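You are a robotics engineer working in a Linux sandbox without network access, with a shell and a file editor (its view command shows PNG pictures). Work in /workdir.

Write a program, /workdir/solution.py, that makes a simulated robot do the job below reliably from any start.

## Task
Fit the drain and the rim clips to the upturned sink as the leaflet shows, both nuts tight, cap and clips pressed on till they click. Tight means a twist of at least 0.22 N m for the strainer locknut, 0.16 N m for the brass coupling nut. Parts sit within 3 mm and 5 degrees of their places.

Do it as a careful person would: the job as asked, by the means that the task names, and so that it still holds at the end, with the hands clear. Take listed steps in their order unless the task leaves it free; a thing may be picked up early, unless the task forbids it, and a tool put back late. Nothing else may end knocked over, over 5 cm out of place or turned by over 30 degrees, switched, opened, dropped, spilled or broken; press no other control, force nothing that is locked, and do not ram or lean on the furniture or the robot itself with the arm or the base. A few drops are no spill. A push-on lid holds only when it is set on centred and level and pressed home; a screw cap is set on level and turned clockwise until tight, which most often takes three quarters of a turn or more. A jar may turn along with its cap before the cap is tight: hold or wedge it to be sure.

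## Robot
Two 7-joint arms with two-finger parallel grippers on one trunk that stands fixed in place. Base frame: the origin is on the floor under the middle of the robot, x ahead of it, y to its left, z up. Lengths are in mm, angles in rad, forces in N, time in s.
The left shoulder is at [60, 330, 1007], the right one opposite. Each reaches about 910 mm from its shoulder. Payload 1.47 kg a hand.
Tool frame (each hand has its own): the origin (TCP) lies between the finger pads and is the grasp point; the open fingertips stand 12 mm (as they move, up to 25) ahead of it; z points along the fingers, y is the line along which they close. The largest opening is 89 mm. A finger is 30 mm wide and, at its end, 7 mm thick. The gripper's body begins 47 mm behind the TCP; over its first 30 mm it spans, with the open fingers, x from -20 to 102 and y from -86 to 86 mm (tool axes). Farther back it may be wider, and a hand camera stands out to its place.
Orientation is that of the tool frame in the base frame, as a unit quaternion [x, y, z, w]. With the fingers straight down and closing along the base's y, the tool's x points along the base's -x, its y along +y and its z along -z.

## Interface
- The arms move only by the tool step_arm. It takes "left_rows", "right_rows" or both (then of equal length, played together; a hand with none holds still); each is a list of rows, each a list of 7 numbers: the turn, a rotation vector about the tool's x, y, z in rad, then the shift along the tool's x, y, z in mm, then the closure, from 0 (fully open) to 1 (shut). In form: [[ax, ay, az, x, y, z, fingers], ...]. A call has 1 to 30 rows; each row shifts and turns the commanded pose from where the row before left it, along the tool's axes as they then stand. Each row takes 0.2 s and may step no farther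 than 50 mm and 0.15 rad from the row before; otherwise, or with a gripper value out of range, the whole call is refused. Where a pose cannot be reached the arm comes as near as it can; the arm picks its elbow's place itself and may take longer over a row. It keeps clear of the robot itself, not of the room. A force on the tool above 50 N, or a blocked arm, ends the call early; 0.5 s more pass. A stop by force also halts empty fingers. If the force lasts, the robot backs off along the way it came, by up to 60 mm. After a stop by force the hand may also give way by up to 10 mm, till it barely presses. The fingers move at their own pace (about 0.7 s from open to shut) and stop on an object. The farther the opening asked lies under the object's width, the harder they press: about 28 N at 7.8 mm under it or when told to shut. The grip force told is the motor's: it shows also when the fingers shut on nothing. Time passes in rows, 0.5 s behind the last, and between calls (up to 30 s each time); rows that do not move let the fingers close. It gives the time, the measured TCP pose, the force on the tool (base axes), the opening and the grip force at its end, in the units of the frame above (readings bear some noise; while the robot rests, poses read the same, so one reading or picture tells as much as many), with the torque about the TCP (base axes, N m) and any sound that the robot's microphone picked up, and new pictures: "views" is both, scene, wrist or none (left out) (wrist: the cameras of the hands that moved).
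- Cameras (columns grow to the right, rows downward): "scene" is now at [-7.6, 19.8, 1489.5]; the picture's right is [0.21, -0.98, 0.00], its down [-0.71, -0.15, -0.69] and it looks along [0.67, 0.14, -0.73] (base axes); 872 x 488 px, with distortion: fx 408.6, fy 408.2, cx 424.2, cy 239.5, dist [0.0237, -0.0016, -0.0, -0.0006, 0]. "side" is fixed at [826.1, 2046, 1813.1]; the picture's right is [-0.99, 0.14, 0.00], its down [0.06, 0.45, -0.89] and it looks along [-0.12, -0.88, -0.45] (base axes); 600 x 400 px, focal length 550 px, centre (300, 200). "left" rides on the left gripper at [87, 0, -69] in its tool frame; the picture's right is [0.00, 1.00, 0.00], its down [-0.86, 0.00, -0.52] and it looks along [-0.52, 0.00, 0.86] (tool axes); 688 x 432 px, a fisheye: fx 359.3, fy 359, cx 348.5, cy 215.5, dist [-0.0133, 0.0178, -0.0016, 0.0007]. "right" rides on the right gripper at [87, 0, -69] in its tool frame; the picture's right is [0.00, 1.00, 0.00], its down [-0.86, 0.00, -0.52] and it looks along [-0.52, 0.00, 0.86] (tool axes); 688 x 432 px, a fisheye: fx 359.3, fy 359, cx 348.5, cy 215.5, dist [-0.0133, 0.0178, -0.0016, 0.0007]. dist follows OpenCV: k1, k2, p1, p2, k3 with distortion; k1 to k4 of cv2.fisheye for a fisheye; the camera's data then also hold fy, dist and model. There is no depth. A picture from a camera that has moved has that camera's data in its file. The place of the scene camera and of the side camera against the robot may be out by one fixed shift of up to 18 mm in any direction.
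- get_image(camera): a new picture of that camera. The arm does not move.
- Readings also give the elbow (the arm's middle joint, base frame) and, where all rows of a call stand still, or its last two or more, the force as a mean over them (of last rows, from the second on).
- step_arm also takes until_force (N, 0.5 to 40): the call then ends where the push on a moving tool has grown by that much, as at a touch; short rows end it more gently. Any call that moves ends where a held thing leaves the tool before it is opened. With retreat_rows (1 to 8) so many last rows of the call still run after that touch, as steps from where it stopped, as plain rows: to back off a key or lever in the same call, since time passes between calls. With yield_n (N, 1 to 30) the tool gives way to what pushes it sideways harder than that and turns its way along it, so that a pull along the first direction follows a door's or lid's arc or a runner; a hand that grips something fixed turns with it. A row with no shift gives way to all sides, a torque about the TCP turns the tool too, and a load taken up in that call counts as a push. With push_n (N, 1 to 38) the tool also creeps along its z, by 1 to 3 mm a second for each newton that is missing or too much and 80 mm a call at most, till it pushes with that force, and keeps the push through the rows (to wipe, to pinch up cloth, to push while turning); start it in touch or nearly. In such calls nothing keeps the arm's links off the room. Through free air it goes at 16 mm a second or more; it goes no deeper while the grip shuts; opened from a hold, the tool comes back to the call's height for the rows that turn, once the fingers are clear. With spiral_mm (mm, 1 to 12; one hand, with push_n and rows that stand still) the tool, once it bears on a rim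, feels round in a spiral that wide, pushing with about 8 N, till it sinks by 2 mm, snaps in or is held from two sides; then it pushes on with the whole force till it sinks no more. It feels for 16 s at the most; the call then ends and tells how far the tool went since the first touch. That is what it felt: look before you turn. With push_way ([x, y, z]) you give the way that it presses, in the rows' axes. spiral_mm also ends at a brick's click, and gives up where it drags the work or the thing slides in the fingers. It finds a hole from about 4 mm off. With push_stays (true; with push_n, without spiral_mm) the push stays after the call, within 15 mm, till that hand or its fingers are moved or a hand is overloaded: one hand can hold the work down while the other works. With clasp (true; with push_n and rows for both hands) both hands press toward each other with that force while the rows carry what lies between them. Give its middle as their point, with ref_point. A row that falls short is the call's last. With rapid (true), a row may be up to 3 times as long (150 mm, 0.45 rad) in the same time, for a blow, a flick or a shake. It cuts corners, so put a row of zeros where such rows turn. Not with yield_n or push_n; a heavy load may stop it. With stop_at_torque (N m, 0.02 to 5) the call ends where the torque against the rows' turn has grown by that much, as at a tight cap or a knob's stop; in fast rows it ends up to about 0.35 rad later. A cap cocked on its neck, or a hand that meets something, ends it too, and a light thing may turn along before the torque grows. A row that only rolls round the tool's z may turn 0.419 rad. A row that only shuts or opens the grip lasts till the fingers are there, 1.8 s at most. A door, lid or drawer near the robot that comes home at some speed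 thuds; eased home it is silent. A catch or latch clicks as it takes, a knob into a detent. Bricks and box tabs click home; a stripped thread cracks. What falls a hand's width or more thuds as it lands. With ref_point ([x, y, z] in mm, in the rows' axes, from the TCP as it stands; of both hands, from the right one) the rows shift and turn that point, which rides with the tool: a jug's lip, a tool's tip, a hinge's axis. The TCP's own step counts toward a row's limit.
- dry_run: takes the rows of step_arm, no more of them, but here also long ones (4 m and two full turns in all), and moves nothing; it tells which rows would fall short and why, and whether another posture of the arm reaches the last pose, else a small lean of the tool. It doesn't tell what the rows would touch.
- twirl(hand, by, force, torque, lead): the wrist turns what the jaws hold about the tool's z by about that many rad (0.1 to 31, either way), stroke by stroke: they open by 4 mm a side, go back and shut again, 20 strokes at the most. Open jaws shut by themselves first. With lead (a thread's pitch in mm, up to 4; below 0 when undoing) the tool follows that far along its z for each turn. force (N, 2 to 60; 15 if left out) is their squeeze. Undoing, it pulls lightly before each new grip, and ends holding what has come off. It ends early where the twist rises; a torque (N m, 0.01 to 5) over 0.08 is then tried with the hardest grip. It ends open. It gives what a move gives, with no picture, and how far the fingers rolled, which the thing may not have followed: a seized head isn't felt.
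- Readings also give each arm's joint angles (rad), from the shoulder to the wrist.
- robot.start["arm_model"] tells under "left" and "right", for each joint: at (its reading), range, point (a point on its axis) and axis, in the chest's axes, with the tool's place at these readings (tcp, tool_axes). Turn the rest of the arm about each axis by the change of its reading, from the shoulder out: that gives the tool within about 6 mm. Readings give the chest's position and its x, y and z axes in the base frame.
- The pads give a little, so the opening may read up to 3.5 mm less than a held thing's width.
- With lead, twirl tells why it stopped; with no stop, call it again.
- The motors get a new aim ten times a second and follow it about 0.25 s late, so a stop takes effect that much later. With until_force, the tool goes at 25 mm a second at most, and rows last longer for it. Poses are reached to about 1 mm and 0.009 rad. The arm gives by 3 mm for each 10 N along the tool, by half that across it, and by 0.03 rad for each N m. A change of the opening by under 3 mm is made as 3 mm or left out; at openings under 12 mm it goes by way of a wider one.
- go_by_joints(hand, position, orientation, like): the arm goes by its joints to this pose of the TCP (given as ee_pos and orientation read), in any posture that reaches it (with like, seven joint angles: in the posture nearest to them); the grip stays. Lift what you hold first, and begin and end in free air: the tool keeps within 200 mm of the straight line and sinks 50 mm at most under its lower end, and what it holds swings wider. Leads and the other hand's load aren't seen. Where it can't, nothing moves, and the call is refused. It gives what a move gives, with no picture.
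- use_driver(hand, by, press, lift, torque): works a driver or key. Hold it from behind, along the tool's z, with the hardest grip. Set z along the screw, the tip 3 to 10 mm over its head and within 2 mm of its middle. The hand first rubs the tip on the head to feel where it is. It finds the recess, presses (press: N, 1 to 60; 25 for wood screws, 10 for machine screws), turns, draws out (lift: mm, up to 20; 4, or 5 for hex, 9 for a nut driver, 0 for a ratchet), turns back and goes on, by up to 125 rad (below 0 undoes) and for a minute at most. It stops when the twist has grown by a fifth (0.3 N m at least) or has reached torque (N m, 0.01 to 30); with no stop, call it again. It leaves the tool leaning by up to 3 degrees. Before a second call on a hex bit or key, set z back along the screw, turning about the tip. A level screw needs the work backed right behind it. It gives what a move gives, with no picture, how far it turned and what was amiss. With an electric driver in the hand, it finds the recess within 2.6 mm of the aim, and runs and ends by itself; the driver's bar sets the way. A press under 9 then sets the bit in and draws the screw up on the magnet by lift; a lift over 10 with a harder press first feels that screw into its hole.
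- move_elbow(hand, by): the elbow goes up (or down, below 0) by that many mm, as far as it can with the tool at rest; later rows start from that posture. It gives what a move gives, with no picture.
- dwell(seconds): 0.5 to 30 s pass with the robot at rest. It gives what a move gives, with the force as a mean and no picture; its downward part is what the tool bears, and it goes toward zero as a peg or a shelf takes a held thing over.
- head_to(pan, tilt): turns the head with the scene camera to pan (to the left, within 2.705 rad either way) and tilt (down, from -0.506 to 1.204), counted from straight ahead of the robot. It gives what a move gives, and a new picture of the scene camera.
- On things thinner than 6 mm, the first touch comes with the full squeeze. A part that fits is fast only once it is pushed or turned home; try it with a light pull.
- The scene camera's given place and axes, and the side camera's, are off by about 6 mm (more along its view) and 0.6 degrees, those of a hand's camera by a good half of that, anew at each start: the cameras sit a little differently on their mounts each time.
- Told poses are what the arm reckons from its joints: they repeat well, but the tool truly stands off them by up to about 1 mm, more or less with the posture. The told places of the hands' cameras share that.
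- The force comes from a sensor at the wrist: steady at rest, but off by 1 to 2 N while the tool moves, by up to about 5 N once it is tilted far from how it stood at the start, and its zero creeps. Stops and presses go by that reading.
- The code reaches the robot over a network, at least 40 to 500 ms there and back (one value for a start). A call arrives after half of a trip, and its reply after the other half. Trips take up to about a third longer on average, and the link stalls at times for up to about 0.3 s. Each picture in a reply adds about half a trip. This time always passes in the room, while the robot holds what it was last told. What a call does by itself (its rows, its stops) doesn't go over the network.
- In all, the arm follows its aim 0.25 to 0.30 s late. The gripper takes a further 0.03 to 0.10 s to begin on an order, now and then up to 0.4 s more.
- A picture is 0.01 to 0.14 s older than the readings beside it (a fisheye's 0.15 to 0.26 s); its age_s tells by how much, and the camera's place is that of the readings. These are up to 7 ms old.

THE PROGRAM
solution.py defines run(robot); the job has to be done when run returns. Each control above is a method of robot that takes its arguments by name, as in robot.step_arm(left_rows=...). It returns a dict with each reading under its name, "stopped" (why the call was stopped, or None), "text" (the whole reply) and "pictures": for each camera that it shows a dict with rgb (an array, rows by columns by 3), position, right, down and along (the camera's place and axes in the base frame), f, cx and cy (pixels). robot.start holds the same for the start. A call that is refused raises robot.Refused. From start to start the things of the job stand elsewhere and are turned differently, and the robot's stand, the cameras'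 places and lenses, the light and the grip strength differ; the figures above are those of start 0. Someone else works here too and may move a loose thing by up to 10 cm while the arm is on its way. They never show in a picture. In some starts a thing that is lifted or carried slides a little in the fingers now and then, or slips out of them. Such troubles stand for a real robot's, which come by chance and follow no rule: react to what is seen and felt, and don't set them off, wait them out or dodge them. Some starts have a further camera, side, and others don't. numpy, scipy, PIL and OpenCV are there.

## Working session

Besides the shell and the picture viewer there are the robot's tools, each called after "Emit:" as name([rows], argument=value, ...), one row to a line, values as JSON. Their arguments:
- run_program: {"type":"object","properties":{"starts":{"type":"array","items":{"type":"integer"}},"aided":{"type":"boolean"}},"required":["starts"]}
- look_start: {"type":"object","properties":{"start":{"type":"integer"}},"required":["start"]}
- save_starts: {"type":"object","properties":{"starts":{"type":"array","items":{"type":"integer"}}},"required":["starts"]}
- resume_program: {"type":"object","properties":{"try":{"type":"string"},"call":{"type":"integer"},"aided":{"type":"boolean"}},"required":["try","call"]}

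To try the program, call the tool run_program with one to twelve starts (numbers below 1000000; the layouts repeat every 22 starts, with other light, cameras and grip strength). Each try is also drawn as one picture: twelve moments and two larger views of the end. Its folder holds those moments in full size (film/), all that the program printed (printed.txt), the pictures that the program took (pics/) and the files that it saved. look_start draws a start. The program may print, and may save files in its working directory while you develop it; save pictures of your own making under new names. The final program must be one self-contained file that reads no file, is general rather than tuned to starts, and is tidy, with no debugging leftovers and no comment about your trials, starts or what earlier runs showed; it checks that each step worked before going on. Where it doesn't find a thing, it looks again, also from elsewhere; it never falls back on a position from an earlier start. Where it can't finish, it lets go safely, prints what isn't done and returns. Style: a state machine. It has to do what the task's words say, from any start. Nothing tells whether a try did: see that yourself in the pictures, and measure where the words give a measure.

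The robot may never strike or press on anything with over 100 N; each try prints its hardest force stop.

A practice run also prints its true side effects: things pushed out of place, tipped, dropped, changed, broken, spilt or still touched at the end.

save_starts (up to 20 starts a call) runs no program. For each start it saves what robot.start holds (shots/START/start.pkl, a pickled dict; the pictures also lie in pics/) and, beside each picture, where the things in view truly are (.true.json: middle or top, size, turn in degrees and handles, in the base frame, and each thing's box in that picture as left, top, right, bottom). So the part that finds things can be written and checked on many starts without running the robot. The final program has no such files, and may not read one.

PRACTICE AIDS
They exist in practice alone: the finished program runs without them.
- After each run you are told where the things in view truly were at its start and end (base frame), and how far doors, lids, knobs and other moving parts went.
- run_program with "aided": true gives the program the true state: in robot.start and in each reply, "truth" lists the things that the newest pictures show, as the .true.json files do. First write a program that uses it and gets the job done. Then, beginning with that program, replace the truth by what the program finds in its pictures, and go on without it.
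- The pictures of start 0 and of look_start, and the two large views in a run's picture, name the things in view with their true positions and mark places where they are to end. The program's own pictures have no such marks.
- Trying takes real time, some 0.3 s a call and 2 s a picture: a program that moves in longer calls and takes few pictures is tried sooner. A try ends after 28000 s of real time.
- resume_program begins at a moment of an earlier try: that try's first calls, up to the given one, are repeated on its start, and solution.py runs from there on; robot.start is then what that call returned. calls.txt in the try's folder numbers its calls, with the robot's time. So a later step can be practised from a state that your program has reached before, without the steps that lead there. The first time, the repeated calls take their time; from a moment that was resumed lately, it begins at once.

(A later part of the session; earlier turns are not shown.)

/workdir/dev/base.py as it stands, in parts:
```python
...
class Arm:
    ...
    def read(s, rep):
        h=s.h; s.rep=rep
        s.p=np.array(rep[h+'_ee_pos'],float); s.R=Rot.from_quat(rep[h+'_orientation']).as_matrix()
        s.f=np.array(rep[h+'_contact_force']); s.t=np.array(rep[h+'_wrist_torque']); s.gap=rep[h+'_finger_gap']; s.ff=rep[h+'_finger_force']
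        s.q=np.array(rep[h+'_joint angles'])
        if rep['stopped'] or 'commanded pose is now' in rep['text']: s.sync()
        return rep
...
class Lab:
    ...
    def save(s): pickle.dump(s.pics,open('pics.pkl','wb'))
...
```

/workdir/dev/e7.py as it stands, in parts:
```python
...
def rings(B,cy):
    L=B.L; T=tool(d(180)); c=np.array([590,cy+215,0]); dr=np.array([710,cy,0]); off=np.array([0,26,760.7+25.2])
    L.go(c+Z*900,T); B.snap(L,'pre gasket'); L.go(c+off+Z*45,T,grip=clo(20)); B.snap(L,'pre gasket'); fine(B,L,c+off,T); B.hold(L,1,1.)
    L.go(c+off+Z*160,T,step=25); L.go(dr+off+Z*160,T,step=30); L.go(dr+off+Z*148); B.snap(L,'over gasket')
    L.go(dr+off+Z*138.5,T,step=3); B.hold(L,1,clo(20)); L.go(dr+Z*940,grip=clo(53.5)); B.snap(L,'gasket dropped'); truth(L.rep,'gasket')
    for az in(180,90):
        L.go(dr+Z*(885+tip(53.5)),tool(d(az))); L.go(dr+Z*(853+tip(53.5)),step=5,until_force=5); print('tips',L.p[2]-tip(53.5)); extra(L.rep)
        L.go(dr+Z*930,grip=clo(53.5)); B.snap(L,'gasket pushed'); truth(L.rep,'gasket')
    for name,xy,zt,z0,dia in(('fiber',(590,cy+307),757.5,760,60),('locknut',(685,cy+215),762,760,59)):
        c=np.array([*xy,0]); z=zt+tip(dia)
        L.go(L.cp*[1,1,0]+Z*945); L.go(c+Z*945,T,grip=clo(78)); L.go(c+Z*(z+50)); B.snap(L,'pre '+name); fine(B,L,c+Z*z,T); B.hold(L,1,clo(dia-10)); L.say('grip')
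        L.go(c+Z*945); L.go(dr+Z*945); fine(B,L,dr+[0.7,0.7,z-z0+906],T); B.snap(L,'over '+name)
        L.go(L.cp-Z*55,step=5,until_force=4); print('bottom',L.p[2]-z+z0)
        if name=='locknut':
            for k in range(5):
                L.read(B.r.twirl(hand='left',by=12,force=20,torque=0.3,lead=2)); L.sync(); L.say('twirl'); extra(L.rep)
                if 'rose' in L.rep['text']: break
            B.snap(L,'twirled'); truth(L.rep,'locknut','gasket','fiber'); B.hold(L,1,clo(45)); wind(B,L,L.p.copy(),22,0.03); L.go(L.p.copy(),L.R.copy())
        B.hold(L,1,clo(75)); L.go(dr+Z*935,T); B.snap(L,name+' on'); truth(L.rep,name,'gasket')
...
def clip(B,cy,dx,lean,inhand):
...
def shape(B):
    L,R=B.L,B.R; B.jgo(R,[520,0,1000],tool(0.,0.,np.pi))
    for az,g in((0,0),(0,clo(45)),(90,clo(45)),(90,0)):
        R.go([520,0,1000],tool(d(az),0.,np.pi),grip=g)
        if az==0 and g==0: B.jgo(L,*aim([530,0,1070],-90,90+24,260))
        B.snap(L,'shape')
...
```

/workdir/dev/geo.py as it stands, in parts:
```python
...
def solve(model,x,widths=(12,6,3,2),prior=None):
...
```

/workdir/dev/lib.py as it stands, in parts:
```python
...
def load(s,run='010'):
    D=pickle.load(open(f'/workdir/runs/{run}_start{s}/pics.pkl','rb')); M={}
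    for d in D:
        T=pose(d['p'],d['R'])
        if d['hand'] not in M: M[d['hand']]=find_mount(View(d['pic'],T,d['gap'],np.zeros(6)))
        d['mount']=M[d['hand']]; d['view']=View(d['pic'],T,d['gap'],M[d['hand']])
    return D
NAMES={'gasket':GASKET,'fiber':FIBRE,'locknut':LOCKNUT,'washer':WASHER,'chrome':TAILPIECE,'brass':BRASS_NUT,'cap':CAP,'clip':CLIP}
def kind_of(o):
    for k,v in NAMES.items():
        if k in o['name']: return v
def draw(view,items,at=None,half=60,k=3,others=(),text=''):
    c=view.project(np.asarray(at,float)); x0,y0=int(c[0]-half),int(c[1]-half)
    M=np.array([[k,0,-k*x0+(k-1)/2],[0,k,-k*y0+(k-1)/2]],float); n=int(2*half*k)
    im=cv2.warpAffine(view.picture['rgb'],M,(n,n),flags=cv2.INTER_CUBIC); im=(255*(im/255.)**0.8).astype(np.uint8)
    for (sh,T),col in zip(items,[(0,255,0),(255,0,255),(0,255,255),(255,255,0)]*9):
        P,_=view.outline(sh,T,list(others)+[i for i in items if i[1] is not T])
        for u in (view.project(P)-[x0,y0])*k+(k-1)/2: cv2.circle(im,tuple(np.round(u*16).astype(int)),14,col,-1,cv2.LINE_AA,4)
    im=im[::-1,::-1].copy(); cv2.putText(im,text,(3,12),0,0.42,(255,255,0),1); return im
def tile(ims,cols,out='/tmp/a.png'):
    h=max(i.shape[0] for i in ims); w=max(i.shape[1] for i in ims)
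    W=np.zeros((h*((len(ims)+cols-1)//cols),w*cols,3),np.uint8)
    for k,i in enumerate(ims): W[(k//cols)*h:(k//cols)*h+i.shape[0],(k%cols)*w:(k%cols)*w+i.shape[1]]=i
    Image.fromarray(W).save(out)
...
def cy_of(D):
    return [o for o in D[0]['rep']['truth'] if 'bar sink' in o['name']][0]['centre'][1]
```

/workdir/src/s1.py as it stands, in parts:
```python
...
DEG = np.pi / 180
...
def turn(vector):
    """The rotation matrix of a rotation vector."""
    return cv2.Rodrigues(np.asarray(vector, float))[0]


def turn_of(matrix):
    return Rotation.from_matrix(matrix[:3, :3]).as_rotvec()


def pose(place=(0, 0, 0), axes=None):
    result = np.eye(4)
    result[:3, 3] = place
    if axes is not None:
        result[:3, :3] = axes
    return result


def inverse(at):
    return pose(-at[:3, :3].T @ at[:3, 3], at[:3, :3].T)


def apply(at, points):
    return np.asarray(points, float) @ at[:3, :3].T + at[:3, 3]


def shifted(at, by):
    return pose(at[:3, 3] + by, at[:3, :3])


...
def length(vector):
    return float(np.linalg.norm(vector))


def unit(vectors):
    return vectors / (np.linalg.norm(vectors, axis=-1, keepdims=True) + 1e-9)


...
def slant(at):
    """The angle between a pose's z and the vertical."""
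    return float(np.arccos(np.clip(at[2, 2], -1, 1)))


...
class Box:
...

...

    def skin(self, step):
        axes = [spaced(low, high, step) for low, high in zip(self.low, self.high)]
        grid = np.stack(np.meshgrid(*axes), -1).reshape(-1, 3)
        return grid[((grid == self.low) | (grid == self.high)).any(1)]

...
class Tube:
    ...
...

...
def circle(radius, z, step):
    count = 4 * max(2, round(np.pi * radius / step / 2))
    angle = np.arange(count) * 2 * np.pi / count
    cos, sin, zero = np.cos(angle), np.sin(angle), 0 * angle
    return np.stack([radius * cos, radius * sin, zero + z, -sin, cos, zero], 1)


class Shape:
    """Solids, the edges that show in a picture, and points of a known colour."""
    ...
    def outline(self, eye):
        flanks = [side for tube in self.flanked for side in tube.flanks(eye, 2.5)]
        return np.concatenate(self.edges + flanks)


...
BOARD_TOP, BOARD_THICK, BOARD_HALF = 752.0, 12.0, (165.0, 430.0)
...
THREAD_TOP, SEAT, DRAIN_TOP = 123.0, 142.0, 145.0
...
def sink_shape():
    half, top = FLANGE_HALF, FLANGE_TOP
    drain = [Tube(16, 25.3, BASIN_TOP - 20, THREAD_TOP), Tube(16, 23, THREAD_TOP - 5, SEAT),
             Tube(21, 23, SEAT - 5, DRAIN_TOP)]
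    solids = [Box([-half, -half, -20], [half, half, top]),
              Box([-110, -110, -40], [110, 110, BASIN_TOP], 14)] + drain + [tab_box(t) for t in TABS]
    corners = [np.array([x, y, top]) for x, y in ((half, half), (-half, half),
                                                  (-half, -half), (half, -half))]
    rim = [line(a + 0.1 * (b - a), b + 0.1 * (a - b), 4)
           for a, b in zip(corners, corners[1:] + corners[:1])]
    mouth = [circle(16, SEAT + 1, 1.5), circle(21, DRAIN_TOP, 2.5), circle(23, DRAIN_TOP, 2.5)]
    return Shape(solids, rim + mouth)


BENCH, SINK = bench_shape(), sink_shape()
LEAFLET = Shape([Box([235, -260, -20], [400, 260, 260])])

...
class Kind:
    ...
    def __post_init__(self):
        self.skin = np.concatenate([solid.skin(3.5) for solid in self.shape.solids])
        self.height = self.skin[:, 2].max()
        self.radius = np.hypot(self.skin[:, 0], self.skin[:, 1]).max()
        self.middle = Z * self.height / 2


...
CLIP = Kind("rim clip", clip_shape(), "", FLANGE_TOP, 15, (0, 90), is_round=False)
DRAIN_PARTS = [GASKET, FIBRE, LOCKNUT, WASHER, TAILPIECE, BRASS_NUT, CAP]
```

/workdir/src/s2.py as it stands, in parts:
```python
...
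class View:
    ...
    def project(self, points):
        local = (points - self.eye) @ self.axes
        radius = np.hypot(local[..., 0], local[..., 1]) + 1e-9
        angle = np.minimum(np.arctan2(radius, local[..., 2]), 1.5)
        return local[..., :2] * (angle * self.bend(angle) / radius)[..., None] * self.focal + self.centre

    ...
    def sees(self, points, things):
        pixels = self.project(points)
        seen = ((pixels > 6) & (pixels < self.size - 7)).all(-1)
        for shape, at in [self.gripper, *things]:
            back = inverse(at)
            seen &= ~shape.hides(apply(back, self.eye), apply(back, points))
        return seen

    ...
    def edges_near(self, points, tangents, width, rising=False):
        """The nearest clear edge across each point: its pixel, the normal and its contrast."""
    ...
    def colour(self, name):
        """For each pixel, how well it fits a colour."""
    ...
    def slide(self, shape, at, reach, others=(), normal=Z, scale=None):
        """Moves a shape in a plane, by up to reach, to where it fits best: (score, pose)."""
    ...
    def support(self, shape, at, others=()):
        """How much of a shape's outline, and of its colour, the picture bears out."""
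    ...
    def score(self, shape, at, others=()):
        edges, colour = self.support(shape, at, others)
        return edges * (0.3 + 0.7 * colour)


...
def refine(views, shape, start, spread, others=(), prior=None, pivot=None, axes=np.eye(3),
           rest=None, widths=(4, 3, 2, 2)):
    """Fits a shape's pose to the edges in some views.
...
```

```bash
cd /workdir/src; python3 - <<'E'
s=open('s1.py').read()
s=s.replace('''    def skin(self, step):
        axes =''','''    def roof(self, points):
        inside = ((points[..., :2] >= self.low[:2]) & (points[..., :2] <= self.high[:2])).all(-1)
        return np.where(inside, self.high[2], -BOARD_THICK)

    def skin(self, step):
        axes =''')
s=s.replace('''    def skin(self, step):
        return np.concatenate([circle''','''    def roof(self, points):
        return np.where(np.hypot(points[..., 0], points[..., 1]) <= self.radius, self.top, -BOARD_THICK)

    def skin(self, step):
        return np.concatenate([circle''')
s=s.replace("solid.skin(5) for solid in self.shape.solids","solid.skin(3.5) for solid in self.shape.solids")
open('s1.py','w').write(s)
E
cat > s3.py <<'E'


# ---------------------------------------------------------------- what is where

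FOUND = 0.36    # the least score at which a fitted shape counts as seen


@dataclass(eq=False)
class Part:
    kind: Kind
    at: np.ndarray
    score: float = 1.0

    @property
    def middle(self):
        return apply(self.at, self.kind.middle)


def find_sink(views):
    """The sink's pose, wherever it stands on the bench, or None."""
    guesses = [view.slide(SINK, pose([x, y, BOARD_TOP], turn(yaw * DEG * Z)), 30, scale=2)
               for view, x, y, yaw in product(views, range(620, 830, 50), range(-150, 400, 50),
                                              range(-9, 10, 3))]
    guesses.sort(key=lambda guess: -guess[0])
    fits = [refine(views, SINK, at, [9, 9, 0.01, 0.01, 0.01, 2], widths=(6, 4, 3, 2))
            for _, at in guesses[:8]]
    scores = [np.mean([view.score(SINK, at) for view in views]) for at in fits]
    return fits[np.argmax(scores)] if max(scores) > FOUND else None


class Scene:
    """The board, the sink with what has been fitted to it, and the loose parts."""

    def __init__(self, sink):
        self.board, self.sink = sink, sink
        self.fitted = []    # parts, with their poses in the sink's frame
        self.loose = []

    def assembly(self):
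        return [(SINK, self.sink)] + [(p.kind.shape, self.sink @ p.at) for p in self.fitted]

    def things(self, without=None):
        loose = [(p.kind.shape, p.at) for p in self.loose if p is not without]
        return [(BENCH, self.board), (LEAFLET, self.board)] + self.assembly() + loose

    def ground(self, points):
        """The height of whatever would carry a part at these points."""
        local = apply(inverse(self.board), points)
        return BOARD_TOP + np.max([solid.roof(local) for solid in BENCH.solids + SINK.solids], axis=0)

    def height_over_ground(self, kind, at):
        points = apply(at, kind.skin)
        return (points[:, 2] - self.ground(points)).min()

    def settled(self, kind, place, axes):
        at = pose(place - axes @ kind.middle, axes)
        return shifted(at, -self.height_over_ground(kind, at) * Z)

    def slope(self, kind, place):
        """The turn that lays a part against a step in the ground, if it lies by one."""
        around = circle(kind.radius, 0, 3)[:, :3]
        rise = self.ground(place + around) @ around * 2 / (around ** 2).sum()
        return unit(np.cross(rise, Z)) * np.arctan(min(0.85 * length(rise), 0.6))

    def sites(self, hand=None):
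        """Places to search: on one hand's side of the sink or, with none, everywhere."""
        across = np.arange(165, 560, 30)
        rows = {"left": across, "right": -across}.get(hand, np.arange(-600, 601, 30))
        return apply(self.board, [(x, y, 0) for x in range(-180, 215, 30) for y in rows])

    def spot(self, view, kind, sites, tipped=True):
        """The likeliest poses of a part near some sites, best first."""
        guesses, others = [], self.assembly()
        tint = cv2.blur(view.colour(next(iter(kind.shape.colours))), (15, 15))
        tint = cv2.dilate(tint, np.ones((41, 41), np.uint8))
        tops = sites * [1, 1, 0] + (self.ground(sites) + kind.height / 2)[:, None] * Z
        for site in tops[view.sees(tops + Z * kind.height / 2, [])]:
            if tint[tuple(view.project(site).astype(int)[::-1])] > 0.12:
                fits = [view.slide(kind.shape, self.settled(kind, site, axes), 20)
                        for axes in ways_to_lie(kind, tipped)]
                guesses += sorted(fits, key=lambda fit: -fit[0])[:2]
        guesses.sort(key=lambda guess: -guess[0])
        parts = [self.fit(view, kind, at, others) for score, at in guesses[:16] if score > 0.15]
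        return distinct(parts, 18)

    def fit(self, view, kind, at, others, lean=0.3):
        """Fits a resting part to a view, letting it lean by some degrees."""
        for _ in range(2):
            ray = unit(apply(at, kind.middle) - view.eye)
            at = shifted(at, -ray * np.clip(self.height_over_ground(kind, at), -15, 15) / ray[2])
        at = view.slide(kind.shape, at, 4, others)[1]
        at = refine([view], kind.shape, at, [4, 4, 4, lean, lean, 8], others, pivot=apply(at, kind.middle),
                    rest=lambda at: self.height_over_ground(kind, at))
        return Part(kind, at, view.score(kind.shape, at, others))

    def study(self, view, part):
        """The pose of a part in a close view, however it lies, or None if it isn't there."""
        kind, place = part.kind, part.middle
        others = self.assembly() + [(p.kind.shape, p.at) for p in self.loose if p is not part]
        slope = self.slope(kind, place)
        leans = [0 * slope] + ([slope] if length(slope) > 4 * DEG else [])
        parts = []
        for lean in leans:
            fits = [view.slide(kind.shape, self.settled(kind, place, turn(lean) @ axes), 12, others)
                    for axes in ways_to_lie(kind)]
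            fits.sort(key=lambda fit: -fit[0])
            parts += [self.fit(view, kind, at, others, 8 if lean.any() else 0.3) for _, at in fits[:5]]
        best = max(parts, key=lambda found: found.score)
        return best if best.score > FOUND else None


def ways_to_lie(kind, tipped=True):
    """The orientations in which a part can rest on level ground."""
    headings = [turn(yaw * DEG * Z) for yaw in range(0, 360, 15)]
    if not kind.is_round:
        return headings[:12] + [h @ turn(90 * DEG * axis) for h in headings for axis in (X, Y)]
    return [h @ turn(angle * DEG * X) for angle in (kind.rests if tipped else (0,))
            for h in (headings if angle == 90 else headings[:1])]


def distinct(parts, apart):
    """The best of those parts that claim the same place, best first."""
    kept = []
    for part in sorted(parts, key=lambda part: -part.score):
        if all(length((part.middle - other.middle)[:2]) > apart for other in kept):
            kept.append(part)
    return kept
E
cd /workdir; cat > /tmp/t2.py <<'E'
exec(open('/workdir/dev/lib.py').read())
for s in eval(sys.argv[1]):
    D=load(s); cy=cy_of(D); t0=time.time()
    sink=find_sink([d['view'] for d in D[:2]]); S=Scene(sink)
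    print(s,'sink',sink[:2,3]-[710,cy],turn_of(sink)[2]/DEG,[round(d['view'].score(SINK,sink),2) for d in D[:2]],'t %.1f'%(time.time()-t0))
    T={(o['name'],tuple(o['centre'])):o for d in D[:4] for o in d['rep']['truth']}.values()
    for d in D[:2]:
        out=[]; t0=time.time()
        for k in DRAIN_PARTS+[CLIP]:
            if k.hand in(d['hand'],''):
                P=S.spot(d['view'],k,S.sites(d['hand']),tipped=False); r=[]
                for p in P[:4 if k is CLIP else 2]:
                    e=min((length((np.array(o['centre'])-p.middle)[:2]),o['name'].split()[-1][:3],kind_of(o) is k) for o in T if kind_of(o))
                    r.append('%.2f%s'%(p.score,'' if e[2] and e[0]<6 else '(%s %d)'%(e[1],e[0])))
                out.append(k.name[:4]+' '+' '.join(r))
        print('   ',' | '.join(out),'t %.1f'%(time.time()-t0))
E
(python3 /tmp/t2.py "STARTS[:6]" > /tmp/o1 2>&1 & python3 /tmp/t2.py "STARTS[6:]" > /tmp/o2 2>&1; wait); cat /tmp/o1 /tmp/o2
```

```text
0 sink [-0.72  0.21] -0.01711147315496645 [0.73, 0.8] t 2.4
    rubb 0.87 0.36(loc 2) | fibr 0.88 | lock 0.72 0.22(cli 185) | flan 0.76 0.35(cli 7) | rim  0.75 0.63(cli 18) 0.50(loc 20) 0.37(loc 20) t 12.9
    tail 0.49 0.31(cap 76) | coup 0.87 | cap 0.69 | rim  0.80 0.78 0.32(tai 29) 0.00(nut 140) t 9.1
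1 sink [24.91 99.52] 0.09183809851257695 [0.12, 0.75] t 2.3
    rubb 0.27(rin 0) | fibr 0.89 | lock 0.23(rin 1) | flan 0.74 0.34(cli 4) | rim  0.66 0.64 0.41(cli 16) 0.34(was 6) t 13.4
    tail 0.56 0.15(cap 92) | coup 0.80 | cap 0.58 | rim  0.70 0.66 0.33(cap 172) 0.28(cap 130) t 14.4
2 sink [ 1.06 -0.09] 0.08343464112950093 [0.76, 0.71] t 2.2
    rubb 0.82 0.30(loc 3) | fibr 0.83 | lock 0.72 | flan 0.66 0.23(loc 12) | rim  0.69 0.55 0.39(loc 22) 0.38(loc 17) t 24.2
    tail 0.61 0.23(nut 93) | coup 0.74 | cap 0.56 | rim  0.73 0.72 0.28(tai 15) 0.00(cli 180) t 19.6
3 sink [-0.02  0.13] -0.06568390330422337 [0.6, 0.79] t 2.2
    rubb 0.82 0.28(loc 4) | fibr 0.89 | lock 0.72 | flan 0.75 0.26(cli 9) | rim  0.74 0.66 0.38(loc 22) 0.35(was 5) t 16.5
    tail 0.70 0.22(nut 119) | coup 0.82 | cap 0.80 | rim  0.76 0.70 0.27(tai 9) t 9.2
4 sink [ 0.87 -0.03] -0.11129312033165471 [0.83, 0.81] t 2.2
    rubb 0.88 0.35(loc 2) | fibr 0.86 | lock 0.73 | flan 0.71 0.28(cli 1) | rim  0.70 0.64(cli 15) 0.45(loc 21) 0.37(loc 21) t 16.2
    tail 0.66 0.20(cap 105) | coup 0.77 | cap 0.53 | rim  0.78 0.73 0.33(tai 15) 0.33(tai 16) t 9.3
5 sink [-0.    0.39] -0.22280202809269484 [0.83, 0.78] t 2.2
    rubb 0.77 0.35(loc 1) | fibr 0.85 | lock 0.68 | flan 0.70 0.26(cli 4) | rim  0.65 0.56 0.36(loc 21) 0.26(loc 19) t 16.2
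    tail 0.54 0.27(nut 70) | coup 0.43 0.19(tai 21) | cap 0.45 | rim  0.70 0.68 0.31(tai 29) t 10.8
7 sink [-0.59  1.12] 0.032910477163851384 [0.64, 0.66] t 2.2
    rubb 0.82 0.30(loc 0) | fibr 0.87 | lock 0.78 0.24(rin 0) | flan 0.70 0.25(cli 9) | rim  0.82 0.69 0.44(loc 22) t 14.8
    tail 0.60 0.27(nut 83) | coup 0.86 | cap 0.76 | rim  0.72 0.62 0.45(tai 24) 0.12(nut 131) t 9.3
8 sink [0.19 0.53] 0.038536586873302636 [0.81, 0.84] t 2.3
    rubb 0.81 0.27(loc 3) | fibr 0.89 | lock 0.60 | flan 0.65 0.26(loc 10) | rim  0.63 0.62 0.38(loc 22) 0.33(was 6) t 17.8
    tail 0.71 0.28(cap 93) | coup 0.76 0.18(tai 9) | cap 0.62 | rim  0.74(cli 16) 0.65 0.46 0.28(tai 22) t 7.7
13 sink [1.16 0.93] 0.15782871733937026 [0.7, 0.77] t 2.2
    rubb 0.71 0.27(loc 1) | fibr 0.87 | lock 0.57 | flan 0.60 0.26(cli 4) | rim  0.63 0.60 0.33(loc 23) 0.31(was 5) t 17.4
    tail 0.63 0.27(cap 90) | coup 0.63 | cap 0.39 | rim  0.58 0.53 0.28(tai 35) 0.00(cli 96) t 12.0
15 sink [-1.08 -0.33] -0.19511737395190074 [0.83, 0.8] t 2.3
    rubb 0.84 0.35(loc 1) | fibr 0.87 | lock 0.73 0.23(rin 1) | flan 0.73 0.26(loc 11) | rim  0.72 0.44(loc 21) 0.43(loc 20) 0.00(cli 50) t 15.5
    tail 0.60 0.26(tai 163) | coup 0.85 | cap 0.73 | rim  0.69 0.54 0.35(tai 13) 0.33(tai 13) t 10.1
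18 sink [0.13 0.33] -0.5388400626179233 [0.7, 0.61] t 2.2
    rubb 0.84 0.35(loc 2) | fibr 0.84 | lock 0.70 0.18(loc 213) | flan 0.73 0.37(cli 5) | rim  0.74 0.44 0.39(loc 20) 0.00(cli 69) t 17.1
    tail 0.53 0.30(tai 28) | coup 0.82 0.19(tai 13) | cap 0.75 0.21(tai 24) | rim  0.63 0.62 0.27(tai 26) 0.18(tai 20) t 11.5
21 sink [-1.16  0.29] -0.026917654550994194 [0.81, 0.78] t 2.3
    rubb 0.86 0.36(loc 4) | fibr 0.89 | lock 0.72 | flan 0.72 0.33(cli 5) | rim  0.80 0.46(cli 6) 0.46(loc 21) 0.43(loc 20) t 16.9
    tail 0.60 0.29(cli 31) | coup 0.82 | cap 0.68 | rim  0.73 0.71 0.30(tai 13) 0.29(tai 5) t 9.8
```

```bash
cd /workdir/src; python3 - <<'E'
s=open('s1.py').read()
s=s.replace('''    return Shape(solids, rim + mouth)
''','''    return Shape(solids, rim + mouth, colours={"dim": circle(10, SEAT + 1, 3)[:, :3]})
''')
s=s.replace('''LEAFLET = Shape(''','''GRID = np.stack(np.meshgrid(np.arange(-200, 201), np.arange(-450, 451), indexing="ij"), -1)
GROUND = BOARD_TOP + np.max([solid.roof(GRID) for solid in BENCH.solids + SINK.solids], axis=0)
LEAFLET = Shape(''')
open('s1.py','w').write(s)
s=open('s3.py').read()
s=s.replace('''        local = apply(inverse(self.board), points)
        return BOARD_TOP + np.max([solid.roof(local) for solid in BENCH.solids + SINK.solids], axis=0)
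''','''        local = np.clip(apply(inverse(self.board), points)[:, :2], GRID[0, 0], GRID[-1, -1])
        return GROUND[tuple(np.round(local - GRID[0, 0]).astype(int).T)]
''')
s=s.replace('''    guesses.sort(key=lambda guess: -guess[0])
    fits = [refine(views, SINK''','''    guesses.sort(key=lambda guess: -guess[0])
    fits = [refine(views, SINK''')
open('s3.py','w').write(s)
E
cd /workdir; cat > /tmp/t3.py <<'E'
exec(open('/workdir/dev/lib.py').read())
ims=[]
for s in eval(sys.argv[1]):
    D=load(s); cy=cy_of(D); S=Scene(pose([710,cy,752])); out=[]
    T={(o['name'],tuple(o['centre'])):o for d in D[:4] for o in d['rep']['truth']}.values()
    for i,d in enumerate(D):
        if d['tag']!='clip': continue
        o=d['thing']; t0=time.time()
        p=Part(CLIP,S.settled(CLIP,np.array(o['centre'])+[3,-3,0],turn(X*np.pi/2)))
        f=S.study(d['view'],p)
        if f is None: print(s,i,o['centre'],'NONE'); continue
        R=f.at[:3,:3]; tl=slant(f.at)/DEG
        odd=abs(o['tilt']-90)>.5 or o['centre'][2]!=759 or f.score<0.5
        print(s,i,o['centre'],o['yaw'],o['tilt'],'|',np.round(f.middle-o['centre'],1),'tilt %.0f xz %.2f head %.0f sc %.2f t %.1f'%(tl,R[2,0],np.arctan2(R[1,2],R[0,2])/DEG,f.score,time.time()-t0))
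        if odd: ims.append(draw(d['view'],[(CLIP.shape,f.at)],f.middle,55,2,text=f'{s}:{i} {f.score:.2f}'))
tile(ims,6,sys.argv[2])
E
(python3 /tmp/t3.py "(2,3,4,5,7)" /tmp/a.png > /tmp/o1 2>&1 & python3 /tmp/t3.py "(8,13,15,18,21)" /tmp/b.png > /tmp/o2 2>&1; wait); cat /tmp/o1 /tmp/o2 | sed 's/\[ */[/g; s/  */ /g; s/\.0,/,/g; s/\.0\]/]/g'
```

```text
2 4 [762, 379, 759] 12.0 90 | [0.8 0.6 -0. ] tilt 90 xz 0.00 head 12 sc 0.73 t 0.8
2 5 [762, 379, 759] 12.0 90 | [0.4 0.4 -0.1] tilt 90 xz 0.00 head 12 sc 0.70 t 0.7
2 6 [750, 426, 759] -44.0 90 | [0.5 -0.3 -0.1] tilt 90 xz -0.00 head -43 sc 0.79 t 0.5
2 7 [750, 426, 759] -44.0 90 | [0.7 -0.1 -0.2] tilt 90 xz 0.00 head -43 sc 0.76 t 0.5
2 8 [677, -278, 759] -16.0 90 | [0. -0.3 -0.1] tilt 90 xz 0.00 head -15 sc 0.66 t 0.6
2 9 [677, -278, 759] -16.0 90 | [-0.4 0.1 -0.2] tilt 90 xz 0.00 head -16 sc 0.72 t 0.5
2 10 [703, -178, 759] 124.0 90 | [0.4 0.7 -0.1] tilt 90 xz 0.00 head 123 sc 0.71 t 0.5
2 11 [703, -178, 759] 124.0 90 | [-0.4 1.2 -0.2] tilt 90 xz -0.00 head 123 sc 0.75 t 0.5
3 4 [737, 474, 759] 35.0 90 | [-0. -0.2 -0.1] tilt 90 xz -0.00 head 34 sc 0.63 t 0.6
3 5 [737, 474, 759] 35.0 90 | [-0. -0.3 -0.2] tilt 90 xz 0.00 head 34 sc 0.72 t 0.5
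3 6 [555, 504, 759] 132.0 90 | [0.7 0.1 -0.1] tilt 90 xz 0.00 head -170 sc 0.60 t 0.8
3 7 [555, 504, 759] 132.0 90 | [0.8 -0.5 -0.1] tilt 90 xz 0.00 head -171 sc 0.68 t 0.9
3 8 [762, -289, 759] 80.0 90 | [0.2 0.5 -0.1] tilt 90 xz 0.00 head 79 sc 0.70 t 0.5
3 9 [762, -289, 759] 80.0 90 | [-0. 0. -0.2] tilt 90 xz 0.00 head 79 sc 0.63 t 0.5
3 10 [756, -177, 759] 154.0 90 | [-0.4 1.1 -0.1] tilt 90 xz 0.00 head 154 sc 0.73 t 0.4
3 11 [756, -177, 759] 154.0 90 | [-0.4 1.2 -0.1] tilt 90 xz -0.00 head 154 sc 0.70 t 0.6
4 4 [594, 570, 754] 90.0 91 | [0.5 -1.1 1.1] tilt 91 xz -0.44 head 2 sc 0.58 t 0.8
4 5 [594, 570, 754] 90.0 91 | [-1.2 -1.1 1.9] tilt 90 xz -0.36 head 2 sc 0.45 t 0.8
4 6 [638, 537, 759] 108.0 90 | [0. 0.2 -0.1] tilt 90 xz 0.00 head 107 sc 0.59 t 0.5
4 7 [638, 537, 759] 108.0 90 | [-0.3 0.3 -0.2] tilt 90 xz 0.00 head 108 sc 0.62 t 0.6
4 8 [662, -258, 759] -91.0 90 | [0.2 0.1 -0.2] tilt 90 xz -0.00 head -91 sc 0.71 t 0.6
4 9 [662, -258, 759] -91.0 90 | [0.8 0.8 -0.2] tilt 90 xz 0.00 head -90 sc 0.69 t 0.6
4 10 [781, -101, 759] -54.0 90 | [0.3 0.6 -0.1] tilt 90 xz -0.00 head -53 sc 0.67 t 0.6
4 11 [781, -101, 759] -54.0 90 | [0.3 1.2 -0. ] tilt 90 xz 0.00 head -54 sc 0.67 t 0.6
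5 4 [745, 505, 759] 23.0 90 | [-0.2 0.9 -0.1] tilt 90 xz -0.00 head 25 sc 0.57 t 0.5
5 5 [745, 505, 759] 23.0 90 | [-0. 0.1 -0.3] tilt 90 xz 0.00 head 22 sc 0.68 t 0.5
5 6 [630, 588, 759] 7.0 90 | [-0.1 0.7 -0.1] tilt 90 xz 0.00 head 10 sc 0.54 t 0.5
5 7 [630, 588, 759] 7.0 90 | [-0.8 2.8 0. ] tilt 90 xz -0.00 head -0 sc 0.46 t 0.6
5 8 [627, -240, 759] -170.0 90 | [-0.5 -0. 1.1] tilt 88 xz -0.10 head 154 sc 0.63 t 0.8
5 9 [627, -240, 759] -170.0 90 | [-0.9 -0.2 -0.3] tilt 90 xz 0.00 head 154 sc 0.68 t 0.8
5 10 [753, -93, 759] 128.0 90 | [-0.8 -0.3 -0.1] tilt 90 xz -0.00 head 127 sc 0.60 t 0.5
5 11 [753, -93, 759] 128.0 90 | [-1.4 -0.3 -0.2] tilt 90 xz 0.00 head 127 sc 0.70 t 0.6
7 4 [732, 426, 759] -159.0 90 | [-0.4 0.9 0.9] tilt 90 xz 0.00 head -156 sc 0.54 t 0.6
7 5 [732, 426, 759] -159.0 90 | [-3.9 1.2 4.4] tilt 90 xz 0.00 head -160 sc 0.55 t 0.6
7 6 [698, 561, 759] 101.0 90 | [-1.4 2.1 -0.4] tilt 92 xz 0.07 head 155 sc 0.72 t 0.9
7 7 [698, 561, 759] 101.0 90 | [-1.6 1.7 -0.2] tilt 90 xz 0.00 head 153 sc 0.69 t 0.9
7 8 [751, -214, 759] 168.0 90 | [-0.8 0. -0.1] tilt 90 xz -0.00 head 168 sc 0.76 t 0.5
7 9 [751, -214, 759] 168.0 90 | [-0.3 -0.5 -0.2] tilt 90 xz -0.00 head 168 sc 0.78 t 0.6
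7 10 [685, -177, 773] -90.0 0 | [-0.8 -0. -0. ] tilt 0 xz 0.00 head 173 sc 0.58 t 0.5
7 11 [685, -177, 773] -90.0 0 | [-0.4 -0. -0.1] tilt 0 xz 0.00 head -134 sc 0.53 t 0.5
8 4 [647, 460, 759] -51.0 90 | [-0.3 -0.1 -0.1] tilt 90 xz 0.00 head -51 sc 0.66 t 0.6
8 5 [647, 460, 759] -51.0 90 | [-1.1 0.4 -0.2] tilt 90 xz -0.00 head -51 sc 0.68 t 0.6
8 6 [704, 451, 759] -147.0 90 | [-0.5 1. -0.2] tilt 90 xz -0.00 head -149 sc 0.59 t 0.5
8 7 [704, 451, 759] -147.0 90 | [-1.1 0.3 -0.1] tilt 90 xz -0.00 head -148 sc 0.67 t 0.6
8 8 [561, -337, 759] -4.0 90 | [0.2 0.2 1.1] tilt 88 xz 0.08 head 15 sc 0.70 t 0.9
8 9 [561, -337, 759] -4.0 90 | [-0.1 0.1 -0.2] tilt 90 xz 0.00 head 15 sc 0.64 t 0.9
8 10 [735, -100, 759] 138.0 90 | [-0.7 0.5 -0.1] tilt 90 xz -0.00 head 137 sc 0.72 t 0.5
8 11 [735, -100, 759] 138.0 90 | [-0.4 0.6 -0.1] tilt 90 xz 0.00 head 137 sc 0.62 t 0.8
13 4 [768, 356, 759] 157.0 90 | [1.3 1.6 -0.1] tilt 90 xz -0.00 head 157 sc 0.63 t 0.6
13 5 [768, 356, 759] 157.0 90 | [0.9 0.5 -0.1] tilt 90 xz 0.00 head 157 sc 0.69 t 0.6
13 6 [768, 282, 759] -10.0 90 | [0.8 0.8 -0.1] tilt 90 xz 0.00 head -10 sc 0.67 t 0.6
13 7 [768, 282, 759] -10.0 90 | [0.3 -0. -0.1] tilt 90 xz -0.00 head -9 sc 0.72 t 0.6
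13 8 [659, -313, 759] -5.0 90 | [1.1 0.3 -0.1] tilt 90 xz -0.00 head -5 sc 0.60 t 0.5
13 9 [659, -313, 759] -5.0 90 | [1.2 0.1 -0.1] tilt 90 xz 0.00 head -5 sc 0.72 t 0.5
13 10 [751, -137, 759] -47.0 90 | [1.4 0.3 -0.1] tilt 90 xz -0.00 head -47 sc 0.63 t 0.5
13 11 [751, -137, 759] -47.0 90 | [1.4 0.3 -0.1] tilt 90 xz 0.00 head -47 sc 0.70 t 0.6
15 4 [559, 540, 759] -88.0 90 | [-0.4 0.4 -0.1] tilt 90 xz -0.00 head -76 sc 0.66 t 0.5
15 5 [559, 540, 759] -88.0 90 | [-0.3 0.1 -0.1] tilt 90 xz -0.00 head -76 sc 0.60 t 0.5
15 6 [754, 336, 759] -178.0 90 | [0.4 -0.2 -0.1] tilt 90 xz -0.00 head -179 sc 0.72 t 0.5
15 7 [754, 336, 759] -178.0 90 | [0.4 -0.4 -0.1] tilt 90 xz -0.00 head -178 sc 0.72 t 0.7
15 8 [628, -248, 759] 114.0 90 | [-0.9 -0.2 -0.1] tilt 90 xz 0.00 head 113 sc 0.71 t 0.6
15 9 [628, -248, 759] 114.0 90 | [-0.8 -0.5 -0.3] tilt 90 xz 0.00 head 113 sc 0.72 t 0.6
15 10 [685, -177, 773] -90.0 0 | [-1.7 -0.4 -0. ] tilt 0 xz 0.00 head -119 sc 0.55 t 0.7
15 11 [685, -177, 773] -90.0 0 | [-0.7 -0.3 -0.1] tilt 0 xz 0.00 head -112 sc 0.45 t 0.6
18 4 [693, 554, 759] 129.0 90 | [0.6 -0.4 0.4] tilt 91 xz 0.07 head 170 sc 0.69 t 0.9
18 5 [693, 554, 759] 129.0 90 | [1.4 -0.6 -0.2] tilt 90 xz -0.00 head 170 sc 0.70 t 0.9
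18 6 [627, 576, 752] 90.0 109 | [1. 1.2 2.8] tilt 101 xz -0.26 head 48 sc 0.57 t 0.9
18 7 [627, 576, 752] 90.0 109 | [-2.1 -1.3 3.2] tilt 103 xz -0.20 head 52 sc 0.56 t 0.9
18 8 [534, -211, 752] -173.0 74 | [1.4 1. 0.9] tilt 75 xz -0.05 head 8 sc 0.71 t 1.0
18 9 [534, -211, 752] -173.0 74 | [0.8 1.4 0.7] tilt 74 xz 0.01 head 7 sc 0.75 t 0.9
18 10 [731, -156, 759] -41.0 90 | [0.7 1.2 -0.1] tilt 90 xz 0.00 head -40 sc 0.71 t 0.7
18 11 [731, -156, 759] -41.0 90 | [0.8 1.5 -0.1] tilt 90 xz 0.00 head -39 sc 0.72 t 0.6
21 4 [714, 490, 759] -28.0 90 | [-0.1 -0.4 -0.1] tilt 90 xz 0.00 head -28 sc 0.68 t 0.5
21 5 [714, 490, 759] -28.0 90 | [-0.4 -0.1 -0.2] tilt 90 xz 0.00 head -29 sc 0.76 t 0.5
21 6 [730, 572, 753] 90.0 112 | [0.2 -0.3 0.6] tilt 113 xz 0.28 head 137 sc 0.65 t 0.8
21 7 [730, 572, 753] 90.0 112 | [-2.8 -1. 2.3] tilt 107 xz 0.25 head 137 sc 0.54 t 0.9
21 8 [552, -254, 759] 149.0 90 | [-0.9 -0.3 0.9] tilt 87 xz -0.08 head 35 sc 0.68 t 0.9
21 9 [552, -254, 759] 149.0 90 | [-2.3 0.2 3.9] tilt 68 xz -0.14 head 36 sc 0.55 t 0.9
21 10 [705, -155, 759] -124.0 90 | [-0.8 0.7 -0.1] tilt 90 xz -0.00 head -125 sc 0.73 t 0.5
21 11 [705, -155, 759] -124.0 90 | [-1.1 0.9 -0.1] tilt 90 xz -0.00 head -125 sc 0.72 t 0.6
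```

```bash
cd /workdir; sed -i "s/or f.score<0.5$/or f.score<0.56 or abs(wrap(np.arctan2(R[1,2],R[0,2])-o['yaw']*DEG))>0.1/" /tmp/t3.py; (python3 /tmp/t3.py "(3,4,5,7)" /tmp/a.png > /tmp/o1 2>&1 & python3 /tmp/t3.py "(8,15,18,21)" /tmp/b.png > /tmp/o2 2>&1; wait); python3 -c "
from PIL import Image
a=Image.open('/tmp/a.png');b=Image.open('/tmp/b.png');c=Image.new('RGB',(a.width,a.height+b.height));c.paste(a,(0,0));c.paste(b,(0,a.height));c.save('/tmp/a.png');print(c.size)"
```

```text
(1320, 1320)
```

View /tmp/a.png

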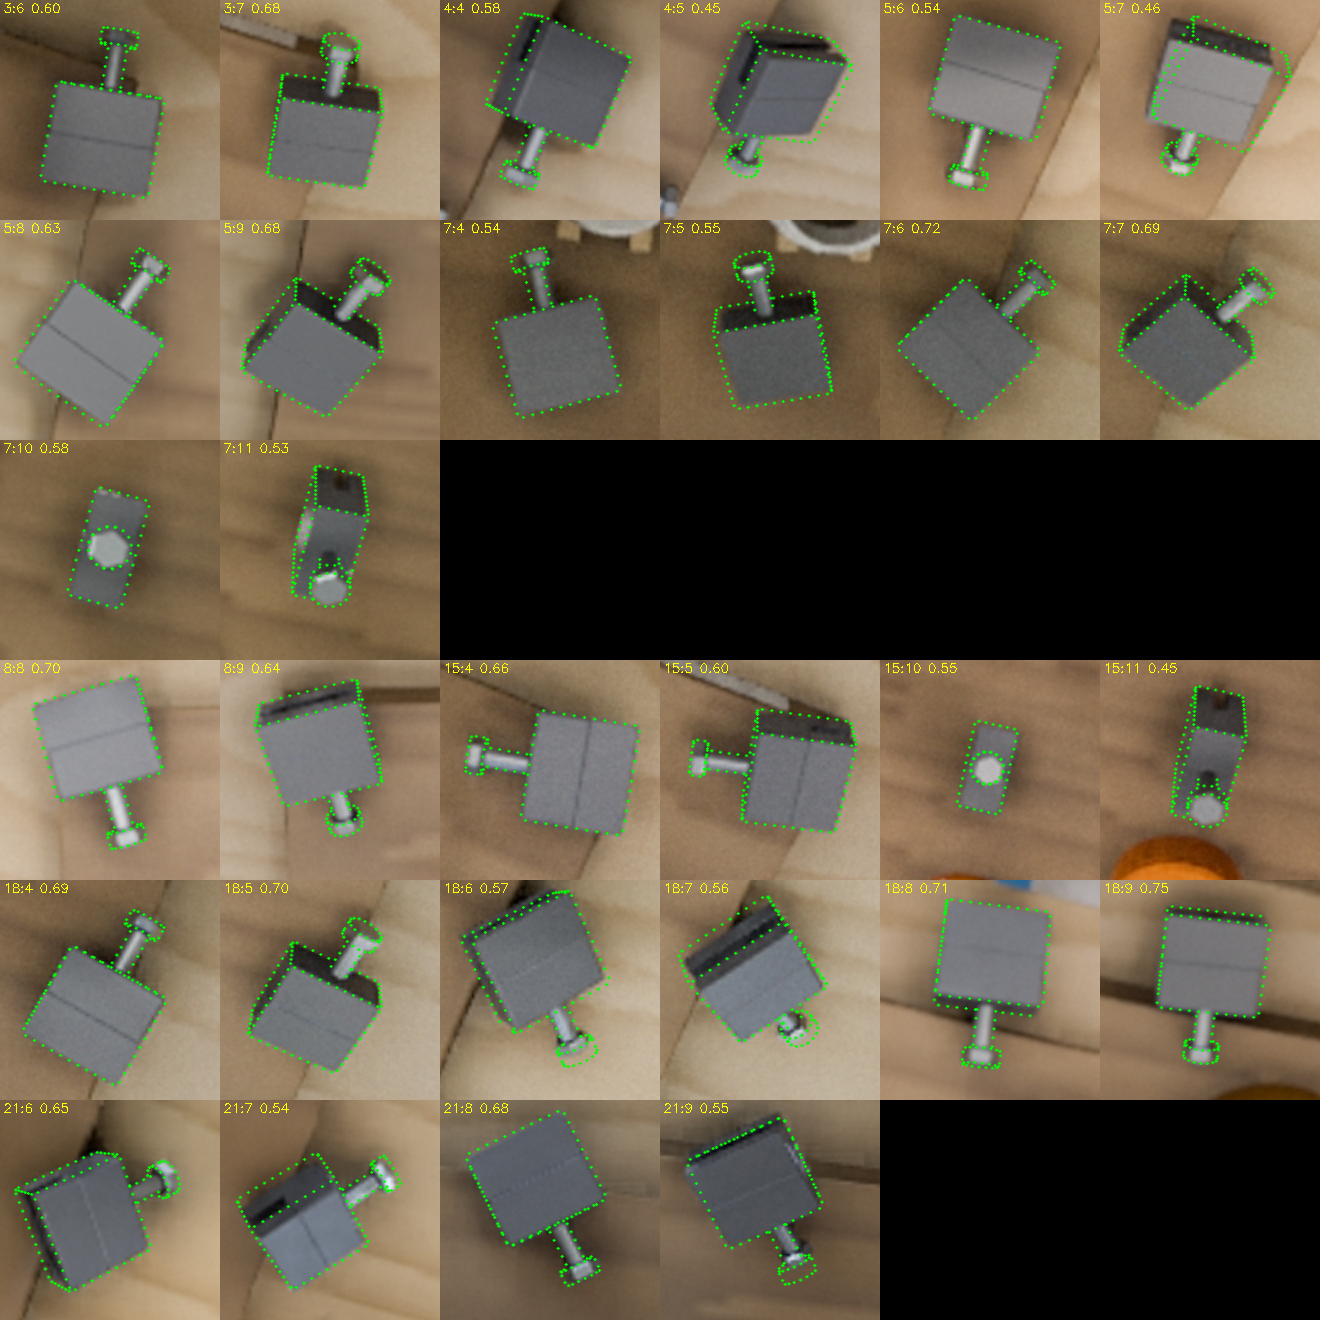

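```bash
cd /workdir; cat > /tmp/t4.py <<'E'
exec(open('/workdir/dev/lib.py').read())
from collections import defaultdict
def rep(v,shape,T,others,key):
    eye=apply(inverse(T),v.eye)
    for j,e in enumerate(shape.edges):
        r=np.hypot(e[0,0],e[0,1])
        if r>40: continue
        P,t=v.outline(Shape(shape.solids,[e]),T,others)
        if len(P)<10: continue
        f,n,c=v.edges_near(P,t,3); uv=v.project(P); L=apply(inverse(T),P); out=unit(L*[1,1,0])@T[:3,:3].T
        A=np.stack([((v.project(P+0.1*w)-uv)*n).sum(1)*10 for w in(out,T[:3,2])],1); b=((f-uv)*n).sum(1); ok=(c>0.3)&(abs(b)<2.8)
        R[key,round(r,1),e[0,2]].append((A[ok],b[ok],ok.mean()))
R=defaultdict(list); ims=[]
PL={'gasket':(590,215,760),'fiber':(590,307,760),'locknut':(685,215,760),'washer':(685,307,760)}
for s in(0,1,2,3,8):
    D=load(s); cy=cy_of(D)
    for i,d in enumerate(D):
        v=d['view']; w=d['tag'].split()
        if w[0]=='pre' and w[1] in NAMES:
            k=NAMES[w[1]]; o=[o for dd in D[:4] for o in dd['rep']['truth'] if kind_of(o) is k][0]
            T0=pose([*o['centre'][:2],760 if k.hand=='left' else 752]); sc,T=v.slide(k.shape,T0,5); T=refine([v],k.shape,T,[3,3,.3,.1,.1,.1])
            print(s,i,d['tag'],(T-T0)[:3,3],np.round(v.support(k.shape,T),2)); rep(v,k.shape,T,[],k.name)
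            if s in(1,3): ims.append(draw(v,[(k.shape,T)],apply(T,k.middle),80,2,text=f'{s}:{i}'))
        if d['tag'] in('drain','gasket dropped','locknut on'):
            T0=pose([710,cy,752]); sc,T=v.slide(SINK,T0,5); T=refine([v],SINK,T,[3,3,.3,.01,.01,.1]); rep(v,SINK,T,[],'sink')
            print(s,i,d['tag'],(T-T0)[:3,3],np.round(v.support(SINK,T),2))
            if s in(1,3): ims.append(draw(v,[(SINK,T)],apply(T,Z*135),80,2,text=f'{s}:{i}'))
for k,L in sorted(R.items()):
    A=np.concatenate([l[0] for l in L]); b=np.concatenate([l[1] for l in L])
    print(k,'n',len(b),'ok %.2f'%np.mean([l[2] for l in L]),'dr,dz',np.linalg.solve(A.T@A+5*np.eye(2),A.T@b))
tile(ims,4)
E
python3 /tmp/t4.py | sed 's/\[ */[/g; s/  */ /g; s/np.float64//g'
```

```text
0 4 pre gasket [-0.79 -0.56 -0.04] [0.84 0.95]
0 5 pre gasket [-0.67 -1.01 0.04] [0.82 1. ]
0 7 gasket dropped [-0.39 -0.52 0.23] [0.83 1. ]
0 10 pre fiber [-0.82 -0.69 0.15] [0.82 0.88]
0 13 pre locknut [-0.37 -0.4 0.51] [0.67 0.65]
0 16 locknut on [-0.49 -0.87 0.3 ] [0.82 1. ]
1 4 drain [0.35 -0.14 -0.05] [0.86 1. ]
1 5 pre washer [-0.45 0.1 -0.12] [0.85 1. ]
1 9 pre chrome [0.45 0.84 -0.27] [0.77 1. ]
1 12 pre brass [0.41 0.11 -0.28] [0.82 0.87]
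1 18 pre cap [0.17 0.18 -0.04] [0.88 0.87]
2 12 drain [0.44 -0.07 0.03] [0.74 1. ]
2 13 pre washer [0.48 0.04 -0.04] [0.78 1. ]
2 17 pre chrome [-0.74 0.23 -0.43] [0.77 0.99]
3 12 pre gasket [1.06 -0. -0.16] [0.83 0.99]
3 13 pre gasket [0.35 0.3 -0.04] [0.8 1. ]
3 15 gasket dropped [0.7 0.29 -0.02] [0.81 1. ]
3 18 pre fiber [-0.27 0.53 0.05] [0.81 0.88]
3 21 pre locknut [0.46 0.05 0.34] [0.7 0.59]
3 24 locknut on [0.68 0.14 0.15] [0.79 1. ]
8 12 drain [1.01 -0.76 -0.13] [0.76 1. ]
8 13 pre washer [0.25 -1.02 -0.19] [0.82 1. ]
8 17 pre chrome [0.02 -0.3 -0.32] [0.78 0.97]
('cap', (22.3), (0.0)) n 24 ok 1.00 dr,dz [-0.42 0.11]
('cap', (22.3), (17.0)) n 56 ok 1.00 dr,dz [0.07 -0.24]
('coupling nut', (19.3), (17.0)) n 48 ok 1.00 dr,dz [0.06 0.02]
('coupling nut', (23.3), (0.0)) n 15 ok 0.68 dr,dz [0.59 0.25]
('coupling nut', (27.3), (0.0)) n 26 ok 0.96 dr,dz [0.03 -0.36]
('coupling nut', (27.3), (17.0)) n 68 ok 1.00 dr,dz [-0.19 -0.11]
('fibre ring', (26.0), (0.0)) n 69 ok 0.84 dr,dz [0.34 0.73]
('fibre ring', (26.0), (2.0)) n 128 ok 1.00 dr,dz [0.04 -0.11]
('fibre ring', (30.0), (0.0)) n 64 ok 0.97 dr,dz [-0.18 0.34]
('fibre ring', (30.0), (2.0)) n 152 ok 1.00 dr,dz [0.04 -0.39]
('flanged washer', (14.5), (0.0)) n 51 ok 1.00 dr,dz [-0. -0.25]
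('flanged washer', (14.5), (12.0)) n 108 ok 1.00 dr,dz [-0.25 0.08]
('flanged washer', (16.7), (12.0)) n 117 ok 0.97 dr,dz [-0.15 -0.03]
('flanged washer', (20.5), (0.0)) n 72 ok 0.99 dr,dz [-0.11 1.21]
('flanged washer', (20.5), (3.0)) n 110 ok 1.00 dr,dz [0.29 -0.33]
('locknut', (25.5), (0.0)) n 57 ok 0.80 dr,dz [0.41 0.79]
('locknut', (25.5), (13.0)) n 128 ok 1.00 dr,dz [0.46 0.4 ]
('locknut', (29.3), (0.0)) n 51 ok 0.84 dr,dz [-0.22 -0.43]
('locknut', (29.3), (13.0)) n 144 ok 1.00 dr,dz [0.23 -0.02]
('rubber gasket', (26.0), (0.0)) n 144 ok 0.99 dr,dz [0.15 0.61]
('rubber gasket', (26.0), (4.0)) n 231 ok 0.94 dr,dz [-0.22 -0.77]
('rubber gasket', (30.0), (0.0)) n 129 ok 1.00 dr,dz [-0.14 0.32]
('rubber gasket', (30.0), (4.0)) n 273 ok 0.94 dr,dz [0.2 -0.99]
('sink', (16.0), (143.0)) n 476 ok 1.00 dr,dz [-0.07 -0.4 ]
('sink', (21.0), (145.0)) n 316 ok 0.87 dr,dz [0.04 0.21]
('sink', (23.0), (145.0)) n 320 ok 0.82 dr,dz [-0.12 0.16]
('tailpiece', (17.0), (75.0)) n 132 ok 1.00 dr,dz [-0.05 -0.16]
('tailpiece', (19.0), (75.0)) n 144 ok 1.00 dr,dz [-0.25 0.13]
('tailpiece', (20.5), (0.0)) n 73 ok 0.97 dr,dz [-0.09 -0.04]
```

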